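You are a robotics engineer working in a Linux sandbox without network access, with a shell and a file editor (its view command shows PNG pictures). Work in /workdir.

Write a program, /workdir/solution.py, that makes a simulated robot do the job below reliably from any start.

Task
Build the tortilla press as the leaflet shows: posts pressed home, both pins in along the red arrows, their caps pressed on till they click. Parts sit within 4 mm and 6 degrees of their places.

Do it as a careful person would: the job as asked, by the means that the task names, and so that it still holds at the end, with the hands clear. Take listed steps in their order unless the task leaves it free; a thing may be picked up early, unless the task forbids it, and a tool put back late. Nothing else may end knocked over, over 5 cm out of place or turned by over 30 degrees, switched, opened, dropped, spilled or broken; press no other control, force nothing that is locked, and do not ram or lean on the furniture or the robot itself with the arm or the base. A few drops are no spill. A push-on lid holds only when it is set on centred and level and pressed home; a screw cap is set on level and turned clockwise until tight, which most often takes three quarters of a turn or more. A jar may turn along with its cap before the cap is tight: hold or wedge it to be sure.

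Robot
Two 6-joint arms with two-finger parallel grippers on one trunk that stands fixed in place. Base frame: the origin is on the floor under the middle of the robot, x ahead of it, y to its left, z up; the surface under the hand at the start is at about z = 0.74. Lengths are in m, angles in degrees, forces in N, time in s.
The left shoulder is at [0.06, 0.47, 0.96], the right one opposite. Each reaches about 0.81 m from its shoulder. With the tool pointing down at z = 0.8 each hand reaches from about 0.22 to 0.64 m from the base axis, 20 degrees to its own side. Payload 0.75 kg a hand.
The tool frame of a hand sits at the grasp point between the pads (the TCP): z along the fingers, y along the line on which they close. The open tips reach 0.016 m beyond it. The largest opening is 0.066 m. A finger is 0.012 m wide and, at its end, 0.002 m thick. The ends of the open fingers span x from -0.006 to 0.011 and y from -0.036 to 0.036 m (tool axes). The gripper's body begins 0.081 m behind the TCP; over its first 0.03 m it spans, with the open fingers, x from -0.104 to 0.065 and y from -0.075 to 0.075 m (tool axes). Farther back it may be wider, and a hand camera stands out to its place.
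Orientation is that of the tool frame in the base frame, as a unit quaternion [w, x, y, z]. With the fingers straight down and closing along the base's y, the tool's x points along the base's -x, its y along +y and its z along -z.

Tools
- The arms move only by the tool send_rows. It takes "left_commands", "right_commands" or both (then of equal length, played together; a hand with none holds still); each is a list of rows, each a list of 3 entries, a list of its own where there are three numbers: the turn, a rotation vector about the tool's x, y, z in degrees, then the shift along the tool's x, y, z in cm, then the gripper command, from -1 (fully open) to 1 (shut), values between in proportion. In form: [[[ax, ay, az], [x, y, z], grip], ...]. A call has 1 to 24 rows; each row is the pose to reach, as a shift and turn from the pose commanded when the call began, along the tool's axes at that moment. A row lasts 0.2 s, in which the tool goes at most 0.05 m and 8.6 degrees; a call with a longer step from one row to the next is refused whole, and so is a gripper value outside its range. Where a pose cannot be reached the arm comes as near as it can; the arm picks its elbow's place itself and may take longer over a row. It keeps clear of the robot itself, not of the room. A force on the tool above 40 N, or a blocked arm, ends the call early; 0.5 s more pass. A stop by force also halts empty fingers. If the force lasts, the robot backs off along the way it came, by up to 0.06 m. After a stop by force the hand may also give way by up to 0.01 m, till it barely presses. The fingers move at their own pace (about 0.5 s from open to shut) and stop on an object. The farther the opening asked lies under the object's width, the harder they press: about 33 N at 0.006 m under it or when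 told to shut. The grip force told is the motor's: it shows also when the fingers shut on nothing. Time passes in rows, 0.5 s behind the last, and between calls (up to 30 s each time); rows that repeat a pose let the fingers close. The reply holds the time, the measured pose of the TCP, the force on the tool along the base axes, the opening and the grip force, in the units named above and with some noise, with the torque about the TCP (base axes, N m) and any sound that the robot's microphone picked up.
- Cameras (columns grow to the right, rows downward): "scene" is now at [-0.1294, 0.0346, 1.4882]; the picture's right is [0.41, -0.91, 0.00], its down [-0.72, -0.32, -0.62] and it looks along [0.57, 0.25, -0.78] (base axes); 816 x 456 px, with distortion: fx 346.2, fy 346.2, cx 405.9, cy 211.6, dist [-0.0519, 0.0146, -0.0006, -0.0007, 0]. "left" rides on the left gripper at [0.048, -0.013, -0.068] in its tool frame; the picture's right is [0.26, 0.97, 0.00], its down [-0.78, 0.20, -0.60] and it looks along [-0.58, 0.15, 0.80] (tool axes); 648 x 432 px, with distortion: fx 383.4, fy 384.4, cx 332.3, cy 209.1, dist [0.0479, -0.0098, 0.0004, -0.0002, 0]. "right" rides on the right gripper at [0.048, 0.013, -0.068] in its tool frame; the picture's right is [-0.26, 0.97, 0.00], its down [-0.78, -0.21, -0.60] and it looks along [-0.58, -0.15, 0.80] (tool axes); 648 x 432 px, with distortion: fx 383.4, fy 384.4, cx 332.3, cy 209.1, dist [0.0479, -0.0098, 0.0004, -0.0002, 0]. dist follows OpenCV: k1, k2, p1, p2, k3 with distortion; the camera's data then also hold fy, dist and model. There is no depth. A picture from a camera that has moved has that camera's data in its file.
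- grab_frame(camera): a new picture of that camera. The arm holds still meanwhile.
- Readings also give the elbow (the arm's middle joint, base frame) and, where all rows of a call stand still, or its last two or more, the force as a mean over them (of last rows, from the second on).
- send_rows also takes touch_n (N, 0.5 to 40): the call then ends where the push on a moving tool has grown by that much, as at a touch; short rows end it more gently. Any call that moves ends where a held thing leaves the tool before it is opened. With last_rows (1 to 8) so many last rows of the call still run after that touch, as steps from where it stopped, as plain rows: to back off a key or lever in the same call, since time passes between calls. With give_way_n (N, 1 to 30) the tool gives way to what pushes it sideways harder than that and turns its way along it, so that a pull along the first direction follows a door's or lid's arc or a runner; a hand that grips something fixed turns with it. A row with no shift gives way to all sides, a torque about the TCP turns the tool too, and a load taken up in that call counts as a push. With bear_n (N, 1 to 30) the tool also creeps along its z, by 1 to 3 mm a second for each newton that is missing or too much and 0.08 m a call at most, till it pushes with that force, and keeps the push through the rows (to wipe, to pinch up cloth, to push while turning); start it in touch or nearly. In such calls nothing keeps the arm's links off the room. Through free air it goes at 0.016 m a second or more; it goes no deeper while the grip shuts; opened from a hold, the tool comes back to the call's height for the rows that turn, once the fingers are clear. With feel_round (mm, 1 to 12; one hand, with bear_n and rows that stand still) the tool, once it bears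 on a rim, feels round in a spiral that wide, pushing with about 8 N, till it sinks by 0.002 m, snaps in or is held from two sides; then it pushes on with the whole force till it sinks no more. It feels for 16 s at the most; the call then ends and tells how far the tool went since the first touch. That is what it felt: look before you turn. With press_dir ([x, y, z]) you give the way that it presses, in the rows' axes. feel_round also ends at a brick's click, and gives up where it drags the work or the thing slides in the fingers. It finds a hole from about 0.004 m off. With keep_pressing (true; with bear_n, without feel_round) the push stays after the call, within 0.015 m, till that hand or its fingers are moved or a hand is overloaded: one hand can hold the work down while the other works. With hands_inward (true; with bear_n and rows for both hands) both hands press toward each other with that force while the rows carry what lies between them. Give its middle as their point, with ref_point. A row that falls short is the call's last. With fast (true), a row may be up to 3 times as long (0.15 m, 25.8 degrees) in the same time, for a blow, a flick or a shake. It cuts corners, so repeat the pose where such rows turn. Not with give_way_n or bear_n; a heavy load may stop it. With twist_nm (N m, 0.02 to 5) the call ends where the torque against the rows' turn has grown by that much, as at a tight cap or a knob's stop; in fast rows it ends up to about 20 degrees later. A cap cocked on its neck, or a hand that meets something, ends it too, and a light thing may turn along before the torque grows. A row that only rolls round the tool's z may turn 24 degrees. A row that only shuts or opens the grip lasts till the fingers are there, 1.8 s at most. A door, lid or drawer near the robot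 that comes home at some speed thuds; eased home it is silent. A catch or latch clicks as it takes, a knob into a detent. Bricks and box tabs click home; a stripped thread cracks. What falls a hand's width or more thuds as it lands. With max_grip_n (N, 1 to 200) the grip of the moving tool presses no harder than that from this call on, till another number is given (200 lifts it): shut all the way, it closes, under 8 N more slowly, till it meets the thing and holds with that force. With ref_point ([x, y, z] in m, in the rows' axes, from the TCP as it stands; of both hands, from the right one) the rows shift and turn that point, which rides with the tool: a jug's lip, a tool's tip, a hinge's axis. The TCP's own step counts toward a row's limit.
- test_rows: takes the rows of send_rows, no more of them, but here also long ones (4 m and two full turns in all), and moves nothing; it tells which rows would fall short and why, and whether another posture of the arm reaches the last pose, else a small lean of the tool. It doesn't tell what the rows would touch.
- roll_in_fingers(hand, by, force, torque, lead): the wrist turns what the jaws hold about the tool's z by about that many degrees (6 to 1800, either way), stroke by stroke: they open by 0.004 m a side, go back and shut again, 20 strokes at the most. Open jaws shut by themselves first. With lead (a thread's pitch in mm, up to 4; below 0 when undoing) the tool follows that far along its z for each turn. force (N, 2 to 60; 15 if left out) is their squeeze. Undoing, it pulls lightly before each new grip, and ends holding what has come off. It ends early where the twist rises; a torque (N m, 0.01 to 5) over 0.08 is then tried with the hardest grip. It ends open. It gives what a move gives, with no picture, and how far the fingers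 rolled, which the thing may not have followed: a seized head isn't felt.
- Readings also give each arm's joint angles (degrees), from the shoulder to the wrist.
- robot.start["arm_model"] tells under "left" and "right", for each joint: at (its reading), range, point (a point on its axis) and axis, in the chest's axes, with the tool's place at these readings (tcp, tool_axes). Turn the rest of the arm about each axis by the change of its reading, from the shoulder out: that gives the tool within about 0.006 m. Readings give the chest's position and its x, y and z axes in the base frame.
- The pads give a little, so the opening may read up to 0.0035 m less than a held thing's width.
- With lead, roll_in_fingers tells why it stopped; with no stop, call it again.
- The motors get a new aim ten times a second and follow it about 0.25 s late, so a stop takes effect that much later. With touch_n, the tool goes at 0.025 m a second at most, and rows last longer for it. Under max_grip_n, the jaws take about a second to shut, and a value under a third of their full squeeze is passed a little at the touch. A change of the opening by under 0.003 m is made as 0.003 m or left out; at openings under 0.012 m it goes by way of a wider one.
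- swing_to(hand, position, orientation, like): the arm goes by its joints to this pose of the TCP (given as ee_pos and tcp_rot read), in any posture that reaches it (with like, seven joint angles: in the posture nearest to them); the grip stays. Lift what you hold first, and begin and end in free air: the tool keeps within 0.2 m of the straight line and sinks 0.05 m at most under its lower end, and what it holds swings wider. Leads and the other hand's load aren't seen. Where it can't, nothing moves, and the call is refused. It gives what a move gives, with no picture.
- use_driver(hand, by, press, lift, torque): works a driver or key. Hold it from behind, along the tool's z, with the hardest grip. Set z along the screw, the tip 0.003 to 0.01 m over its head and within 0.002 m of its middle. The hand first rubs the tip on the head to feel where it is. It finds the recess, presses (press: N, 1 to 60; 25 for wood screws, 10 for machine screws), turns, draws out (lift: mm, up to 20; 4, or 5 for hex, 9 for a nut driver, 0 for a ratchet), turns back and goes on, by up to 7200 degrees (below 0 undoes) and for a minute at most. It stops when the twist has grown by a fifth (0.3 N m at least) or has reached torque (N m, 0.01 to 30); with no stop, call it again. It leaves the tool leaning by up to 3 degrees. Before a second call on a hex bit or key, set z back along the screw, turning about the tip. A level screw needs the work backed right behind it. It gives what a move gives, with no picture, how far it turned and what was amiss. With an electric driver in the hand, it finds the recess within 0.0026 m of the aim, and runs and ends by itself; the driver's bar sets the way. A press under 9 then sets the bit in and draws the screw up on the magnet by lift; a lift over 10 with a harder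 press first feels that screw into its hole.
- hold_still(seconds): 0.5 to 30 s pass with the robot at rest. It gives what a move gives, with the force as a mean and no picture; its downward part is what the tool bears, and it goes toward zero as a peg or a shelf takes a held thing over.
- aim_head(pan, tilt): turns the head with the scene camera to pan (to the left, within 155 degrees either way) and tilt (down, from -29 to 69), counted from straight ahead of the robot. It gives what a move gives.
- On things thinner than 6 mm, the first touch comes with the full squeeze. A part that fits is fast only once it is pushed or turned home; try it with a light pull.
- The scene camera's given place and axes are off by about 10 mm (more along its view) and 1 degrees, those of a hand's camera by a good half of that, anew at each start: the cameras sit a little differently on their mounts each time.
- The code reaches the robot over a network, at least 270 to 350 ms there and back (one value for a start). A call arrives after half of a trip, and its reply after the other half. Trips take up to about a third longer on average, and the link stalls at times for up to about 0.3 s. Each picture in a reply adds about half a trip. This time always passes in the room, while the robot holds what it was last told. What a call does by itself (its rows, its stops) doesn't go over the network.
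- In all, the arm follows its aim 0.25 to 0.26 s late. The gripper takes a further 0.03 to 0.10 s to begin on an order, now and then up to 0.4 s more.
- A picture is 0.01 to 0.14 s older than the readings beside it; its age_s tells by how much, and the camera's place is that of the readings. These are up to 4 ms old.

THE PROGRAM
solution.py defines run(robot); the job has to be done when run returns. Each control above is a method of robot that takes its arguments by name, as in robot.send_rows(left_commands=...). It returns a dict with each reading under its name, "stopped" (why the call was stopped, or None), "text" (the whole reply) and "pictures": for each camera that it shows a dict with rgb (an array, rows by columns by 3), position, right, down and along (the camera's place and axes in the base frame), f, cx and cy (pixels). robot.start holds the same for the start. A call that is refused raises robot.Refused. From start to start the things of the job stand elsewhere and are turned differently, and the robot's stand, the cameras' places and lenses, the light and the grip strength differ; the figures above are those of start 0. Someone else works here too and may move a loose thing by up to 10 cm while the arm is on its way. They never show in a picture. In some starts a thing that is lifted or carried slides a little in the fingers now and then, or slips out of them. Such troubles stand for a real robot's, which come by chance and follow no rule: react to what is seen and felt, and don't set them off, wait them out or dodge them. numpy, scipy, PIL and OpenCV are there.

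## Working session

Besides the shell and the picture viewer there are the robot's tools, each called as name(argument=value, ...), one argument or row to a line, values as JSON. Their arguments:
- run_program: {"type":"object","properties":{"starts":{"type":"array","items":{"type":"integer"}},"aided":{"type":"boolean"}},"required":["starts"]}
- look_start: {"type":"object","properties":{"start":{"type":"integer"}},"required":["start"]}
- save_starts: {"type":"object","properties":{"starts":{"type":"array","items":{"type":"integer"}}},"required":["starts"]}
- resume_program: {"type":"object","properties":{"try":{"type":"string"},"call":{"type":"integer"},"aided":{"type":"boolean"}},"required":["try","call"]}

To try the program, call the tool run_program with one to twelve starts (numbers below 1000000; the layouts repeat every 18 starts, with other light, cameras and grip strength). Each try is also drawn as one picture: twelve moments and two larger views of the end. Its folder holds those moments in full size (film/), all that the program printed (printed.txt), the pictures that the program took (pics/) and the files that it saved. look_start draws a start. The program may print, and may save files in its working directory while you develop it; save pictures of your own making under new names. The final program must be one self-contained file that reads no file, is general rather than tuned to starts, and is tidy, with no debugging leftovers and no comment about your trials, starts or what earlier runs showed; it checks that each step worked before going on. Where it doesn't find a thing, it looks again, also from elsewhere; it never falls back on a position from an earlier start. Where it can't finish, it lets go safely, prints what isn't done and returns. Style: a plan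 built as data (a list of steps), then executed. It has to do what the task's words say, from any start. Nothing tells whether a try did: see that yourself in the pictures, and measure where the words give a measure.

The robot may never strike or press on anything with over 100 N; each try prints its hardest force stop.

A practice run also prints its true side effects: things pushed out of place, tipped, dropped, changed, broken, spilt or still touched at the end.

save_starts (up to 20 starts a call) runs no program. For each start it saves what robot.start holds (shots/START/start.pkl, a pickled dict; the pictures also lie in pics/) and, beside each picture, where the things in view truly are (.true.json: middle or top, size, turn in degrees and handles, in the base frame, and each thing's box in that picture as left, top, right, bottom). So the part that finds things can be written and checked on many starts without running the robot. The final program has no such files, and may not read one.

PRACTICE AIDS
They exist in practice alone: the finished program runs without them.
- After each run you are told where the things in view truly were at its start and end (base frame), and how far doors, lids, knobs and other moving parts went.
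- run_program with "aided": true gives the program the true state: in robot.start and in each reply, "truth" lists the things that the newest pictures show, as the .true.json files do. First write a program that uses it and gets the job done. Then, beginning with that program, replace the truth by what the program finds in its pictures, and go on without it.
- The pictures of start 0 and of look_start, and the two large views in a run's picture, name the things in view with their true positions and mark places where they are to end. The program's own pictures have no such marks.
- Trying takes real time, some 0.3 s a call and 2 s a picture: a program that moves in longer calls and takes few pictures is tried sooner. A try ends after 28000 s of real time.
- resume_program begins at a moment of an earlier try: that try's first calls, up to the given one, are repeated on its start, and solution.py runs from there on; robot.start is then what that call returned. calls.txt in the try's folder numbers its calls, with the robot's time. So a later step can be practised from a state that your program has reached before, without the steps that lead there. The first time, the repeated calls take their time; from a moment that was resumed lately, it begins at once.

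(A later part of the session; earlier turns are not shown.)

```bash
        self.set_grip(side, width + OPEN_BY)
        self.go(side, posture)
        self.confirm(side, name)
        self.line(side, world.at(name) @ G @ shift(z=-0.022))
        self.confirm(side, name)
        T = world.at(name) @ G
        self.line(side, T, 0.04, free=False)
        self.settle(side, T, PAD, within=0.0012, tries=2, free=False)
        self.set_grip(side, 0)
        if abs(self.arms[side].opening - width + 0.001) > 0.003 + 0.003 * (name == 'base'):
            self.back_off(side, width + OPEN_BY)
            raise Trouble(f'the fingers did not close squarely on the {KIT[name]}')

    def hold(self, side, name, grasp):
        """From now on the part rides with the hand, squared up between the pads."""
        T, G, arm = self.world.at(name, side), grasp.poses[0], self.arms[side]
        point = move(T @ G, PAD)
        T = pose(None, point * (1, 0, 1)) @ aligned(T[:3, :3] @ G[:3, 1], Y) @ pose(None, -point) @ T
        self.world.put(name, T, in_fingers(T, 1.5, 2.5) + spread(0.3, 0.3), side, KIT[name])
        arm.width, arm.weight = arm.opening, WEIGHT.get(KIT[name], 0.0)

    def back_off(self, side, opening):
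        self.set_grip(side, opening)
        self.line(side, self.world.at(side) @ shift(z=-0.03), 0.04, free=False)
        self.line(side, shift(z=0.02) @ self.world.at(side), free=False)

    def let_go(self, side, onto=None):
        """Opens the hand on what it holds and draws back."""
        world, arm, name = self.world, self.arms[side], self.world.held(side)
        self.relax(side)
        world.attach(name, onto)
        world.loosen(name, level(world.at(name), 1, 0.7, 0.7, 0.7, world.shape(name).middle))
        arm.weight = 0.0
        self.back_off(side, arm.opening + LET_GO_BY)

    def pick(self, side, name, grasp, frame, posture):
        self.park(OTHER[side])
        self.world.reframe(name, inv(self.world.at(name)) @ frame)
        self.close_on(side, name, grasp, posture)
        self.hold(side, name, grasp)
        self.line(side, shift(z=0.045) @ self.world.at(side), free=False)
        self.look(side, name)

    def set_down(self, side, name, spot, posture):
        world = self.world
        self.park(OTHER[side])
        self.go(side, posture)
        self.look(side, name)
        T = spot @ inv(world.local[name])
        self.line(side, shift(z=0.006) @ T)
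        self.line(side, shift(z=-0.001) @ T, 0.02, free=False, force=(self.arms[side].weight + 1.5) * Z)
        spot = pose(None, (world.at(name) - spot)[:3, 3] * (1, 1, 0)) @ spot
        self.let_go(side)
        world.put(name, spot, level(spot, 2, 3, 0.3, 0.3), None, KIT[name])
        self.confirm(side, name)

    def pass_over(self, giver, name, giver_posture, frame, grasp, posture):
        world, taker = self.world, OTHER[giver]
        self.park(taker)
        self.go(giver, giver_posture)
        self.line(giver, tool_at(giver, giver_posture))
        self.look(giver, name)
        world.reframe(name, frame)
        self.close_on(taker, name, grasp, posture)
        self.hold(taker, name, grasp)
        self.arms[giver].weight = 0.0
        self.set_grip(giver, self.arms[giver].opening + LET_GO_BY)
        self.line(giver, world.at(giver) @ shift(z=-0.05), 0.04)
        self.look(taker, name)

    def transfers(self, name, starts, ends):
        """The cheapest way to change a grasp: cost, the hand and the grasp to begin with, and what to do once it is held."""
        kind, options = KIT[name], [(np.inf, None, None, None)]
        if kind != 'pin':
            cost, *how = self.by_table(name, starts, ends)
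            if how:
                side, g, spot, posture = how
                options.append((cost + SET_DOWN_COST, side, g, lambda side=side: self.set_down(side, name, spot, posture)))
        for side, (held, costs) in starts.items():
            if kind != 'plate' and OTHER[side] in ends:
                cost, *way = self.by_air(name, side, held, costs, ends[OTHER[side]])
                if way:
                    options.append((cost + PASS_COST, side, way[0], lambda side=side, way=way: self.pass_over(side, name, *way[1:])))
        return min(options, key=lambda option: option[0])

    def change_grasp(self, side, name, held, g, how):
        self.world.reframe(name, inv(held.poses[g] @ self.world.local[name]))
        how()

    def pick_for(self, names, ends):
        """Picks up one of the named parts, so that it gets most easily to one of the wanted grasps."""
        grasps = GRASPS[KIT[names[0]]]
        free = [side for side in SIDES if not self.world.held(side)]
        picks = {(name, side): self.picks(side, name, grasps) for name in names for side in free}
        options = [((choice.costs + ends[side]).min(), name, side, (choice.costs + ends[side]).argmin())
                   for (name, side), choice in picks.items() if side in ends]
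        ease = {name: min(picks[name, side].costs.min() for side in free) for name in names}
        name = min(names, key=ease.get)
        if min(options, default=[np.inf])[0] > 5.5:
            if ease[name] > 4.5 and self.draw_in(name):
                return
            cost, side, g, _ = self.transfers(name, {side: (grasps, picks[name, side].costs) for side in free}, ends)
            options.append((cost, name, side, g))
            options += [(picks[name, side].costs.min() + 30, name, side, picks[name, side].costs.argmin()) for side in free]
        cost, name, side, g = min(options, key=lambda option: option[0])
        if not np.isfinite(cost):
            raise Trouble(f'there is no way to pick up the {KIT[name]}')
        self.pick(side, name, grasps.only(g), picks[name, side].frames[g], picks[name, side].postures[g])

    def bring(self, names, place, sides):
        """Gets one of the named parts into one of the hands, held so that it can be set in its place."""
        world, grasps = self.world, GRASPS[place.kind]
        ends = {side: self.placings(side, names[0], grasps, place).costs for side in sides}
        if not any(np.isfinite(costs).any() for costs in ends.values()):
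            raise Trouble(f'the place for the {place.kind} is out of reach')
        for rounds in range(9):
            name = next((name for name in names if world.parent[name] in SIDES), None)
            if not name:
                self.pick_for(names, ends)
                continue
            side, held = world.parent[name], self.holding(world.parent[name])
            choice = self.placings(side, name, held.only(0), place)
            direct = choice.costs[0] if side in sides else np.inf
            if direct > 6 + rounds:
                starts = {side: (held, held.costs)}
                cost, _, g, how = self.transfers(name, starts, ends)
                if not np.isfinite(min(cost, direct)):
                    cost, _, g, how = self.transfers(name, starts, {s: 3 * self.rng.random(len(grasps.costs)) for s in SIDES})
                if cost < direct - rounds:
                    self.change_grasp(side, name, held, g, how)
                    continue
            if np.isfinite(direct):
                return side, name, choice.postures[0]
        raise Trouble(f'there is no way to get a good hold of the {place.kind}')

    def draw_in(self, name):
        """Slides a part that lies too far off or too close to others, with a fingertip on its top."""
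        world, shape = self.world, self.world.shape(name)
        T, obstacles = world.at(name), self.around(name)
        top = np.r_[move(T, shape.middle)[:2], move(T, shape.points)[:, 2].max()]
        side = nearer_side(top)
        if world.held(side) or world.parent[name] is not None:
            return False
        outward = np.degrees(np.arctan2(*(top - shoulder(side))[1::-1]))
        heading, length, azimuth, tilt, roll = grid(np.arange(0, 360, 30), [0.04, 0.07], outward + np.array([-20, 0, 20]),
                                                    [0, 20, 35, 48, 60], [0, 180])
        shifts = move(Rz(heading), X) * length[:, None]
        room = np.array([clearance([(pose(None, share * shifts) @ T, shape)], obstacles, False) for share in (0, 0.5, 1)])
        fine = (room[1:] > np.minimum(room[0] - 0.001, 0.006)).all(0) & self.on_table(top + shifts, 0.05)
        extra = 25 * np.clip(norm((top + shifts - shoulder(side))[:, :2], axis=1) - 0.5, 0, None) + 80 * np.clip(0.03 - room[2], 0, None)
        G = shift(z=0.005 * np.sin(np.radians(tilt))) @ Rz(azimuth) @ Ry(180 - tilt) @ Rz(roll) @ shift(-PAD[0], 0, -TIP)
        touch = pose(None, top - 0.004 * unit(shifts)) @ G
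        stops = np.stack([shift(z=0.04) @ touch, touch, pose(None, shifts) @ touch])
        costs, postures = self.rate(side, stops, 0.0, obstacles, np.where(fine, extra, np.inf))
        i = costs.argmin()
        if not np.isfinite(costs[i]):
            return False
        self.park(OTHER[side])
        self.set_grip(side, 0.03)
        self.go(side, postures[i])
        self.confirm(side, name)
        self.set_grip(side, 0)
        touch = pose(None, move(world.at(name), shape.middle) - move(T, shape.middle)) @ touch[i]
        self.line(side, shift(z=0.005) @ touch)
        self.settle(side, shift(z=0.005) @ touch, within=0.0015, tries=2)
        self.line(side, touch, free=False, force=8 * Z)
        self.line(side, pose(None, shifts[i]) @ touch, 0.04, free=False, force=8 * Z - 4 * unit(shifts[i]))
        self.line(side, shift(z=0.05) @ world.at(side), free=False)
        self.set_grip(side, WIDEST)
        T = pose(None, 0.8 * shifts[i]) @ world.at(name)
        world.put(name, T, level(T, 12, 10, 0.3, 0.3, shape.middle), None, KIT[name])
        picture = self.snap(side)
        if not (self.spot(picture, name) and picture.fits[name].share > 0.75 or self.find(picture, name, True)):
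            self.take_stock()
        return True

    # -- bringing the base to where both hands reach all round it

    def base_cost(self, T):
        spot = np.array([max(BASE_SPOT[0], self.table[0, 0] + 0.118), BASE_SPOT[1]])
        return np.sum(((T[..., :2, 3] - spot) / BASE_LEEWAY) ** 2, -1) + (T[..., 0, 0] / 0.18) ** 2

    def base_grips(self):
        """Ways to hold the base: by the wall between two empty sockets, or by a post that stands in it."""
        world, grips = self.world, []
        for y in (-SOCKET_Y, SOCKET_Y):
            posts = [name for name in world.riders('base') if 'post' in name and world.local[name][1, 3] * y > 0]
            grips += [(name, world.local[name], GRASPS[KIT[name]]) for name in posts] or [('base', shift(y=y), WALL_GRASPS)]
        return [(name, T[:3, 3], grasps._replace(poses=T @ grasps.poses)) for name, T, grasps in grips]

    def best_slide(self, ignore=()):
        """The slide that does the base most good: its cost, its path, the hand, the grasp and the first posture."""
        world, shape = self.world, SHAPES['base']
        T, obstacles = world.at('base'), self.bodies(['base', *world.riders('base'), *ignore, *SIDES])
        shifts = np.c_[tuple(grid(np.arange(-0.18, 0.1, 0.015), np.arange(-0.12, 0.121, 0.015), [0]))]
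        options, now = [], self.base_cost(T)
        for name, point, grasps in self.base_grips():
            paths = dragged(T, point, shifts)
            costs = self.base_cost(paths[-1]) + 10 * norm(shifts, axis=1)
            some = np.flatnonzero((costs < now - 1.5) & (paths[-1, :, 0, 3] > min(T[0, 3], self.table[0, 0] + 0.11)))
            if len(some):
                room = np.array([clearance([(path[some], shape)], obstacles, False) for path in paths])
                some = some[(room[1:] > np.minimum(room[0] - 0.001, 0.012)).all(0)]
                options += [(costs[i], paths[:, i], name, grasps) for i in some[np.argsort(costs[some])][:40:4]]
        for cost, path, name, grasps in sorted(options, key=lambda option: option[0]):
            def stops(at):
                end = path[-1] @ inv(T) @ at
                return np.concatenate([pick_stops(at)[:3], [end, end @ shift(z=-0.03)]])

            around = self.bodies([name, *ignore, *SIDES])
            choices = {side: self.choose(side, T[None], grasps, stops, [OPEN_BY] * 5, around) for side in SIDES if not world.held(side)}
            side = min(choices, key=lambda side: choices[side].costs.min())
            g = choices[side].costs.argmin()
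            if choices[side].costs[g] < 6:
                return cost, path, side, grasps.only(g), choices[side].postures[g]
        return (now,)

    def set_aside(self, name, keep_off):
        grasps = GRASPS[KIT[name]]
        anyhow = {side: grasps.costs for side in SIDES}
        if self.world.parent[name] not in SIDES:
            self.pick_for([name], anyhow)
        side = self.world.parent[name]
        if side in SIDES:
            held = self.holding(side)
            _, *how = self.by_table(name, {side: (held, held.costs)}, anyhow, keep_off)
            if not how:
                raise Trouble(f'there is no room to set the {KIT[name]} aside')
            self.change_grasp(side, name, held, how[1], lambda: self.set_down(side, name, *how[2:]))

    def centre_base(self, bearable=2.5):
        world = self.world
        for _ in range(6):
            if self.base_cost(world.at('base')) < bearable:
                return
            cost, *slide = self.best_slide()
            loose = [name for name in world.kind if 'post' in name and world.parent[name] is None]
            free_cost, *free_slide = self.best_slide(loose)
            if free_cost < cost - 3:
                swept = [(T, SHAPES['base']) for T in free_slide[0]]
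                self.set_aside(min(loose, key=lambda name: clearance([(world.at(name)[None], world.shape(name))], swept, False)), swept)
                continue
            if not slide:
                return
            path, side, grasp, posture = slide
            self.park(OTHER[side])
            self.close_on(side, 'base', grasp, posture)
            G = world.at(side, 'base')
            drag = -7 * unit((path[-1] @ G - path[0] @ G)[:3, 3])
            self.line(side, path[-1] @ G, 0.04, free=False, force=drag, via=path[1:-1] @ G)
            self.relax(side)
            T = world.at(side) @ inv(G)
            T = shift(T[0, 3], T[1, 3], TABLE) @ Rz(np.degrees(np.arctan2(T[1, 0], T[0, 0])))
            world.put('base', T, level(T, 3, 3, 0.3, 0.1, G[:3, 3]), None, 'base')
            self.back_off(side, grasp.widths[0] + LET_GO_BY)
            self.look(side, 'base')
            self.take_stock()
E
python3 - <<'E'
s=open('/workdir/src/g_rig.py').read()
old=s[s.index("    def line(self"):s.index("    def settle(self")]
s=s.replace(old,'''    def line(self, side, T, speed=0.06, via=(), **options):
        """Moves the tool straight to T, or by way of other poses."""
        stops, q, path = [self.world.at(side), *via, T], self.world.q[side], []
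        for A, B in zip(stops, stops[1:]):
            distance, degrees = gap(A, B)
            for P in between(A, B, int(max(distance / (0.2 * speed), degrees / 5)) + 1):
                q = self.reading_for(side, P, q)
                path.append(q)
        return self.follow(side, np.array(path), **options)

''')
s=s.replace("within=0.0006, tries=5):","within=0.0006, tries=5, **options):")
s=s.replace("step * (abs(step) > 0.06))[None])","step * (abs(step) > 0.06))[None], **options)")
open('/workdir/src/g_rig.py','w').write(s)
E
cat > src/k_build.py <<'E'
from j_handle import *

# ---------------------------------------------------------------- building the press

FORCES = (8, 14, 20, 26, 32)


class Builder(Handler):
    """Sets the parts in their places and checks each."""

    def __init__(self, robot):
        super().__init__(robot)
        self.fitted = {}

    def standing(self, name, place):
        """How far a part is short of its place along the way in, how far aside, and by how many degrees it is turned."""
        T = self.world.at(name, 'base')
        goal = nearest_goal(place, T)
        miss = move(goal, place.lead) - move(T, place.lead)
        return miss @ place.way, norm(miss - (miss @ place.way) * place.way), gap(T, goal)[1]

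    def started(self, name, place):
        out, aside, degrees = self.standing(name, place)
        return -0.006 < out < place.stroke - 0.003 and aside < (0.012 if place.kind in ('plate', 'lever') else 0.005) and degrees < 10

    def tool_for(self, name, place, out):
        """The tool's pose with the part that it holds in line with its place, that far short of it."""
        world = self.world
        return world.at('base') @ pose(None, -out * place.way) @ nearest_goal(place, world.at(name, 'base')) @ inv(world.local[name])

    def way(self, place):
        return self.world.at('base')[:3, :3] @ place.way

    def neighbours(self, name, place):
        """The base and the parts on it that stand near a place."""
        world, point = self.world, move(place.goal, place.lead)
        return ['base'] + [other for other in world.riders('base') if other != name and
                           outside(move(inv(world.local[other]), point), world.shape(other).solids) < 0.07]

    def inspect(self, cameras, name, place):
        """Looks at a part and at where it belongs."""
        world, pictures = self.world, [self.snap(camera) for camera in cameras]
        seen = {}
        for other in self.neighbours(name, place) + [name]:
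            seen[other] = [self.spot(picture, other) for picture in pictures]
        if False in seen['base'] and True not in seen['base']:
            raise Trouble('the base is not where it was')
        if False in seen[name] and True not in seen[name]:
            raise Trouble(f'the {place.kind} is not where it should be')

    def jostled(self, name):
        """After a touch, the base may have shifted and the part slid in the fingers."""
        world = self.world
        world.loosen('base', level(world.at('base'), 0.4, 0.2))
        world.loosen(name, in_fingers(world.local[name], 0.7, 1.5))

    def watch(self, side, name, place):
        """Brings the free hand's camera to where it sees the part go in. Gives the cameras to look with."""
        world, other = self.world, OTHER[side]
        home = self.tool_for(name, place, 0)
        stops = np.array([self.tool_for(name, place, place.stroke / 2), home, home @ shift(z=-0.03), shift(z=0.02) @ home @ shift(z=-0.03)])
        keep_off = [body for q in joints_near(side, stops, world.joints(side)) if np.isfinite(q).all() for body in arm_bodies(side, q, 0.05)]
        mouth = move(world.at('base') @ place.goal, place.lead) - place.stroke * self.way(place)
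        if world.held(other):
            return [side]
        self.set_grip(other, WIDEST)
        groups = [[name], [n for n in self.neighbours(name, place) if n == 'base' or n in self.fast()]]
        return [other, side] if self.take_view(other, mouth, groups, keep_off=keep_off) else [side]

    def line_up(self, side, name, place, out, cameras, aside=0.0):
        world = self.world
        for _ in range(3):
            self.inspect(cameras, name, place)
            T = pose(None, aside * world.at('base')[:3, 0]) @ self.tool_for(name, place, out)
            distance, degrees = gap(world.at(side), T)
            far = distance > 0.004 or degrees > 2
            if far:
                self.line(side, T, 0.04)
            self.settle(side, T, move(world.local[name], place.lead), self.way(place))
            if not far:
                return

    def offer(self, names, place, sides):
        """Fetches a part and holds it just short of its place."""
        side, name, posture = self.bring(names, place, sides)
        self.park(OTHER[side])
        self.go(side, posture)
        self.inspect([side], name, place)
        self.line(side, self.tool_for(name, place, place.stroke + 0.007))
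        return side, name, self.watch(side, name, place)

    def advance(self, side, name, place, out, force=1.0, speed=0.025):
        self.line(side, self.tool_for(name, place, out), speed, free=False, force=-force * self.way(place))
        self.jostled(name)

    def enter(self, side, name, place, cameras):
        """Gets the leading end of the part into its opening."""
        for aside in (0, 0, 0.0008, -0.0008, 0.0016, -0.0016):
            self.line_up(side, name, place, place.stroke + 0.003, cameras, aside * (place.kind not in ROUND_PARTS))
            self.advance(side, name, place, place.stroke - 0.008)
            self.inspect(cameras, name, place)
            if self.standing(name, place)[0] < place.stroke - 0.004:
                return
            self.line(side, pose(None, -0.005 * self.way(place)) @ self.world.at(side), free=False)
            self.jostled(name)
        raise Trouble(f'the {place.kind} does not go in')

    def regrip(self, name, place, sides):
        """Takes hold of a part that is already at its place. Gives the hand."""
        world, grasps, T = self.world, GRASPS[place.kind], self.world.at(name)
        frames = T @ SAME[place.kind] if place.kind in ROUND_PARTS else T[None]
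        to_home = pose(None, max(self.standing(name, place)[0] - 0.002, 0) * self.way(place))

        def stops(at):
            return np.concatenate([pick_stops(at)[:3], [to_home @ at]])

        choices = {side: self.choose(side, frames, grasps, stops, [OPEN_BY] * 3 + [LET_GO_BY], self.bodies([name, side] + [
            other for other in SIDES if not world.held(other)]), slant(grasps, place)) for side in sides if not world.held(side)}
        side = min(choices, key=lambda side: choices[side].costs.min(), default=None)
        if not side or not np.isfinite(choices[side].costs.min()):
            raise Trouble(f'there is no way to take hold of the {place.kind} again')
        g = choices[side].costs.argmin()
        self.park(OTHER[side])
        world.reframe(name, inv(T) @ frames[choices[side].frames[g]])
        self.close_on(side, name, grasps.only(g), choices[side].postures[g])
        self.hold(side, name, grasps.only(g))
        return side

    def begin(self, place, sides=tuple(SIDES)):
        """Gets a part into the hand at its place, newly offered or taken hold of again: hand, part and cameras."""
        world = self.world
        names = [name for name, kind in KIT.items() if kind == place.kind and name not in self.fitted.values()]
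        for name in names:
            if name in world.kind and self.started(name, place):
                side = world.parent[name] if world.parent[name] in SIDES else self.regrip(name, place, sides)
                return side, name, self.watch(side, name, place)
        self.take_stock()
        self.centre_base(9)
        if not set(names) & set(world.kind):
            self.seek(names[0])
        return self.offer([name for name in names if name in world.kind], place, sides)

    def finish(self, label, side, name, place, cameras, short, aside):
        """Lets go and checks that the part sits in its place."""
        self.let_go(side, 'base')
        self.inspect(cameras, name, place)
        out, off, degrees = self.standing(name, place)
        if out > short or off > aside or degrees > 4:
            raise Trouble(f'the {place.kind} is {1000 * out:.1f} mm short of its place and {1000 * off:.1f} mm aside')
        self.fitted[label] = name

    def fit_post(self, label, places):
        """Presses a post into whichever of two sockets is empty and harder to get at."""
        world = self.world
        empty = [place for place in places if not any(self.started(name, place) for name in self.fitted.values() if KIT[name] == place.kind)]
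        loose = [world.at(name)[:3, 3] for name in world.kind if KIT[name] == places[0].kind and world.parent[name] is None]
        begun = [place for place in empty for name in world.kind if KIT[name] == place.kind and self.started(name, place)]
        source = shoulder(nearer_side(np.mean(loose or [-Y], 0)))
        place = max(begun or empty, key=lambda place: abs((world.at('base') @ place.goal)[1, 3] - source[1]))
        side, name, cameras = self.begin(place)
        if not self.started(name, place):
            self.enter(side, name, place, cameras)
        self.heard = ''
        self.advance(side, name, place, 0)
        for force in FORCES:
            snapped = 'snap' in self.heard
            self.push({side: (self.tool_for(name, place, self.standing(name, place)[0]), force * Z)})
            if snapped:
                break
        self.jostled(name)
        self.finish(label, side, name, place, cameras, 0.002 if 'snap' in self.heard else 0.0008, 0.002)
        world.put(name, nearest_goal(place, world.local[name]), spread(0.3, 0.4), 'base', place.kind)

    def lay(self, label, place):
        """Lays the plate or the lever down with its end between two posts."""
        side, name, cameras = self.begin(place)
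        if not self.started(name, place):
            self.enter(side, name, place, cameras)
        self.advance(side, name, place, 0.004, 0)
        self.inspect(cameras, name, place)
        self.settle(side, self.tool_for(name, place, 0.004), move(self.world.local[name], place.lead), Z, tries=3, free=False)
        self.advance(side, name, place, -0.001, self.arms[side].weight + 1.5)
        self.finish(label, side, name, place, cameras, 0.0018, 0.002)

    def fit_pin(self, label, place):
        side, name, cameras = self.begin(place)
        if not self.started(name, place):
            self.enter(side, name, place, cameras)
        for out in (0.068, 0.048, 0.030, 0.004):
            for attempt in range(5):
                if self.standing(name, place)[0] < out + 0.004:
                    break
                if attempt:
                    self.advance(side, name, place, self.standing(name, place)[0] + 0.003, 0)
                    self.inspect(cameras, name, place)
                self.advance(side, name, place, out, 1.5 + attempt)
        self.finish(label, side, name, place, cameras, 0.01, 0.004)

    def fit_cap(self, label, place, pin_label, pin_place):
        """Presses a cap on with one hand while the other backs the pin's head."""
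        world, pin = self.world, self.fitted[pin_label]
        side, name, cameras = self.begin(place, [nearer_side(move(world.at('base'), X))])
        if not self.started(name, place):
            self.line_up(side, name, place, place.stroke + 0.005, cameras)
        backer = self.regrip(pin, pin_place, [OTHER[side]])
        self.arms[backer].weight, way = 0.0, self.way(place)
        self.advance(backer, pin, pin_place, 0, 2)
        if not self.started(name, place):
            self.enter(side, name, place, [side, backer])
        self.heard = ''
        self.advance(side, name, place, 0.002)
        for force in FORCES:
            clicked = bool(self.heard)
            self.push({side: (self.tool_for(name, place, self.standing(name, place)[0]), -force * way),
                       backer: (self.tool_for(pin, pin_place, self.standing(pin, pin_place)[0]), force * way)})
            if clicked:
                break
        self.relax(side, backer)
        self.jostled(name)
        world.loosen('base', level(world.at('base'), 2, 1))
        self.let_go(backer, 'base')
        self.finish(label, side, name, place, [side, backer], 0.004, 0.003)
        if not self.heard:
            del self.fitted[label]
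            raise Trouble('the cap did not click')

    def recover(self):
        """After a mishap: empty hands open and draw back, and what is held is kept or, if it is in its place, let go."""
        world = self.world
        for side in SIDES:
            name = world.held(side)
            if name in self.fitted.values():
                self.let_go(side, 'base')
            elif not name and clearance(self.moving(side, world.joints(side)[None]), self.bodies([side]))[0] < 0.012:
                self.back_off(side, min(self.arms[side].opening + LET_GO_BY, WIDEST))
E
cat > src/l_job.py <<'E'
from k_build import *

# ---------------------------------------------------------------- the job


def sockets(kind, y):
    return [Place(kind, shift(x, y, DECK), -Z, TENON, (0, 0, -TENON)) for x in (-SOCKET_X, SOCKET_X)]


def hinge(kind, y):
    """The places of the pin and of its cap at a pair of posts."""
    head = shift(-SOCKET_X - 0.01, y, DECK + POST_HOLE[kind])
    return Place('pin', head, X, SHAFT, (SHAFT, 0, 0)), Place('cap', head @ shift(SHAFT - 0.015), -X, 0.015, (0, 0, 0))


SHORT_SOCKETS, TALL_SOCKETS = sockets('short post', SOCKET_Y), sockets('tall post', -SOCKET_Y)
PLATE = Place('plate', shift(z=DECK), -Z, 0.028, (0, SOCKET_Y, 0.02))
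LEVER = Place('lever', shift(0, -SOCKET_Y, DECK + RIB_TOP), -Z, 0.028, (0, 0, 0.011))
PLATE_PIN, PLATE_CAP = hinge('short post', SOCKET_Y)
LEVER_PIN, LEVER_CAP = hinge('tall post', -SOCKET_Y)

PLAN = [
    ('find the kit', lambda builder, _: builder.survey()),
    ('bring the base within reach', lambda builder, _: builder.centre_base()),
    ('first short post', Builder.fit_post, SHORT_SOCKETS),
    ('second short post', Builder.fit_post, SHORT_SOCKETS),
    ('first tall post', Builder.fit_post, TALL_SOCKETS),
    ('second tall post', Builder.fit_post, TALL_SOCKETS),
    ('plate', Builder.lay, PLATE),
    ('plate pin', Builder.fit_pin, PLATE_PIN),
    ('plate cap', Builder.fit_cap, PLATE_CAP, 'plate pin', PLATE_PIN),
    ('lever', Builder.lay, LEVER),
    ('lever pin', Builder.fit_pin, LEVER_PIN),
    ('lever cap', Builder.fit_cap, LEVER_CAP, 'lever pin', LEVER_PIN),
    ('clear the hands', lambda builder, _: builder.park()),
]
TRIES = 6


def carry_out(builder, label, action, *arguments):
    """Tries a step until it has worked, or too often."""
    for attempt in range(TRIES):
        try:
            if attempt:
                builder.recover()
            action(builder, label, *arguments)
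            return True
        except Trouble as trouble:
            print(f'{label}: {trouble}')
    return False


def run(robot):
    builder = Builder(robot)
    for done, step in enumerate(PLAN):
        if not carry_out(builder, *step):
            print('Not done:', ', '.join(label for label, *_ in PLAN[done:]))
            return
    print('The press is built.')
E
python3 - <<'E'
s=open('/workdir/src/i_plan.py').read()
old=s[s.index("        slant = 0.0\n"):s.index("        return choice._replace(frames=SAME[place.kind][choice.frames])")]
s=s.replace(old,'''        if place.kind in ROUND_PARTS:
            frames = pose(None, -0.004 * way) @ frames
        choice = self.choose(side, frames, grasps, lambda T: place_stops(T, way, place.stroke),
                             [0, 0, LET_GO_BY, LET_GO_BY], self.around(name), slant(grasps, place))
''')
s=s.replace('''def strain(q):''','''def slant(grasps, place):
    """What it costs to push a pin or a cap with the fingers askew to it; a pin can only be pushed in by its head."""
    if place.kind not in ROUND_PARTS:
        return 0.0
    by_shaft = (move(grasps.poses, PAD)[:, 0] > 0.005) & (place.kind == 'pin')
    return np.where(by_shaft, np.inf, 1.2 * (1 - grasps.poses[:, :3, 2] @ place.way))


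def strain(q):''')
open('/workdir/src/i_plan.py','w').write(s)
E
./build.sh && python3 -c "
import time;t=time.time();import solution;print(time.time()-t)"
```

```text
2299 solution.py
0.4271411895751953
```

```bash
cd /workdir && ls -la . src dev && wc -l src/* dev/*.py solution.py && cat build.sh
```

```text
.:
total 148
drwxr-xr-x  8 agent agent   4096 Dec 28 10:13 .
drwxr-xr-x 22 root  root    4096 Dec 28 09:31 ..
-rwxr-xr-x  1 agent agent    328 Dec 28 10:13 build.sh
drwxr-xr-x  2 agent agent   4096 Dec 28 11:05 dev
drwxr-xr-x  2 agent agent   4096 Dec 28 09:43 pics
drwxr-xr-x 30 agent agent   4096 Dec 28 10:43 runs
drwxr-xr-x 20 agent agent   4096 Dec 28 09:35 shots
-rw-r--r--  1 agent agent 113893 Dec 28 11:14 solution.py
drwxr-xr-x  2 agent agent   4096 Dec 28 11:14 src
drwxr-xr-x  3 agent agent   4096 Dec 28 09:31 start0

dev:
total 1120
drwxr-xr-x 2 agent agent    4096 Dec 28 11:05 .
drwxr-xr-x 8 agent agent    4096 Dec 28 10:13 ..
-rw-r--r-- 1 agent agent 1009453 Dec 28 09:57 G.pkl
-rw-r--r-- 1 agent agent    2692 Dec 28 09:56 c1.py
-rw-r--r-- 1 agent agent    1684 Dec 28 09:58 c2.py
-rw-r--r-- 1 agent agent    2287 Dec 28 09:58 c3.py
-rw-r--r-- 1 agent agent    1541 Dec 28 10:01 c4.py
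-rw-r--r-- 1 agent agent    1694 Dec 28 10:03 c5.py
-rw-r--r-- 1 agent agent    5006 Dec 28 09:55 dev.py
-rw-r--r-- 1 agent agent    3691 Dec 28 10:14 devrt.py
-rw-r--r-- 1 agent agent    1147 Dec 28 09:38 e1.py
-rw-r--r-- 1 agent agent    1435 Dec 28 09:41 e2.py
-rw-r--r-- 1 agent agent    1768 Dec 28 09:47 e3.py
-rw-r--r-- 1 agent agent    2411 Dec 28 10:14 fake.py
-rw-r--r-- 1 agent agent    1361 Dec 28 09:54 geo.py
-rw-r--r-- 1 agent agent    1939 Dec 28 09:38 kin.py
-rw-r--r-- 1 agent agent      36 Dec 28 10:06 lay.py
-rw-r--r-- 1 agent agent     875 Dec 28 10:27 mont.py
-rw-r--r-- 1 agent agent     961 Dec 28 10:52 off.py
-rw-r--r-- 1 agent agent    3130 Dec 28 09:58 parts_dev.py
-rw-r--r-- 1 agent agent     666 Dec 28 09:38 rec.py
-rw-r--r-- 1 agent agent   13269 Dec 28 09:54 see.py
-rw-r--r-- 1 agent agent    3536 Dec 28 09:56 shapes.py
-rw-r--r-- 1 agent agent    1325 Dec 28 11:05 tfind.py
-rw-r--r-- 1 agent agent     628 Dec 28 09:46 util.py
-rw-r--r-- 1 agent agent   10111 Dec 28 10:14 x1.py
-rw-r--r-- 1 agent agent    6062 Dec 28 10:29 x2.py

src:
total 144
drwxr-xr-x 2 agent agent  4096 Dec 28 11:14 .
drwxr-xr-x 8 agent agent  4096 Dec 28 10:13 ..
-rw-r--r-- 1 agent agent  2827 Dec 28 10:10 a_geo.py
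-rw-r--r-- 1 agent agent  7454 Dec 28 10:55 b_shapes.py
-rw-r--r-- 1 agent agent  5275 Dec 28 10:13 c_arms.py
-rw-r--r-- 1 agent agent 14013 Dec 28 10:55 d_see.py
-rw-r--r-- 1 agent agent  7153 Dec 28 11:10 e_find.py
-rw-r--r-- 1 agent agent  4794 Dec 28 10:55 f_world.py
-rw-r--r-- 1 agent agent 11896 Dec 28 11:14 g_rig.py
-rw-r--r-- 1 agent agent 15201 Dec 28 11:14 h_look.py
-rw-r--r-- 1 agent agent 14233 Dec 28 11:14 i_plan.py
-rw-r--r-- 1 agent agent 16540 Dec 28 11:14 j_handle.py
-rw-r--r-- 1 agent agent 12490 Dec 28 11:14 k_build.py
-rw-r--r-- 1 agent agent  2251 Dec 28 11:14 l_job.py
   106 src/a_geo.py
   181 src/b_shapes.py
   126 src/c_arms.py
   272 src/d_see.py
   128 src/e_find.py
   120 src/f_world.py
   247 src/g_rig.py
   277 src/h_look.py
   257 src/i_plan.py
   302 src/j_handle.py
   235 src/k_build.py
    59 src/l_job.py
    35 dev/c1.py
    24 dev/c2.py
    36 dev/c3.py
    21 dev/c4.py
    28 dev/c5.py
    86 dev/dev.py
    66 dev/devrt.py
    32 dev/e1.py
    39 dev/e2.py
    36 dev/e3.py
    38 dev/fake.py
    68 dev/geo.py
    39 dev/kin.py
     2 dev/lay.py
    15 dev/mont.py
    20 dev/off.py
    43 dev/parts_dev.py
    16 dev/rec.py
   265 dev/see.py
    83 dev/shapes.py
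    20 dev/tfind.py
    12 dev/util.py
   131 dev/x1.py
    84 dev/x2.py
  2299 solution.py
  5848 total
#!/bin/bash
# usage: build.sh [extra dev files...]
cd /workdir
cat src/[a-z]_*.py | grep -v -E '^from [a-z]_[a-z]+ import \*$' > /tmp/sol.py
for f in "$@"; do echo >> /tmp/sol.py; cat $f >> /tmp/sol.py; done
cp /tmp/sol.py solution.py; python3 -c "import ast;ast.parse(open('/workdir/solution.py').read())" && wc -l solution.py
```

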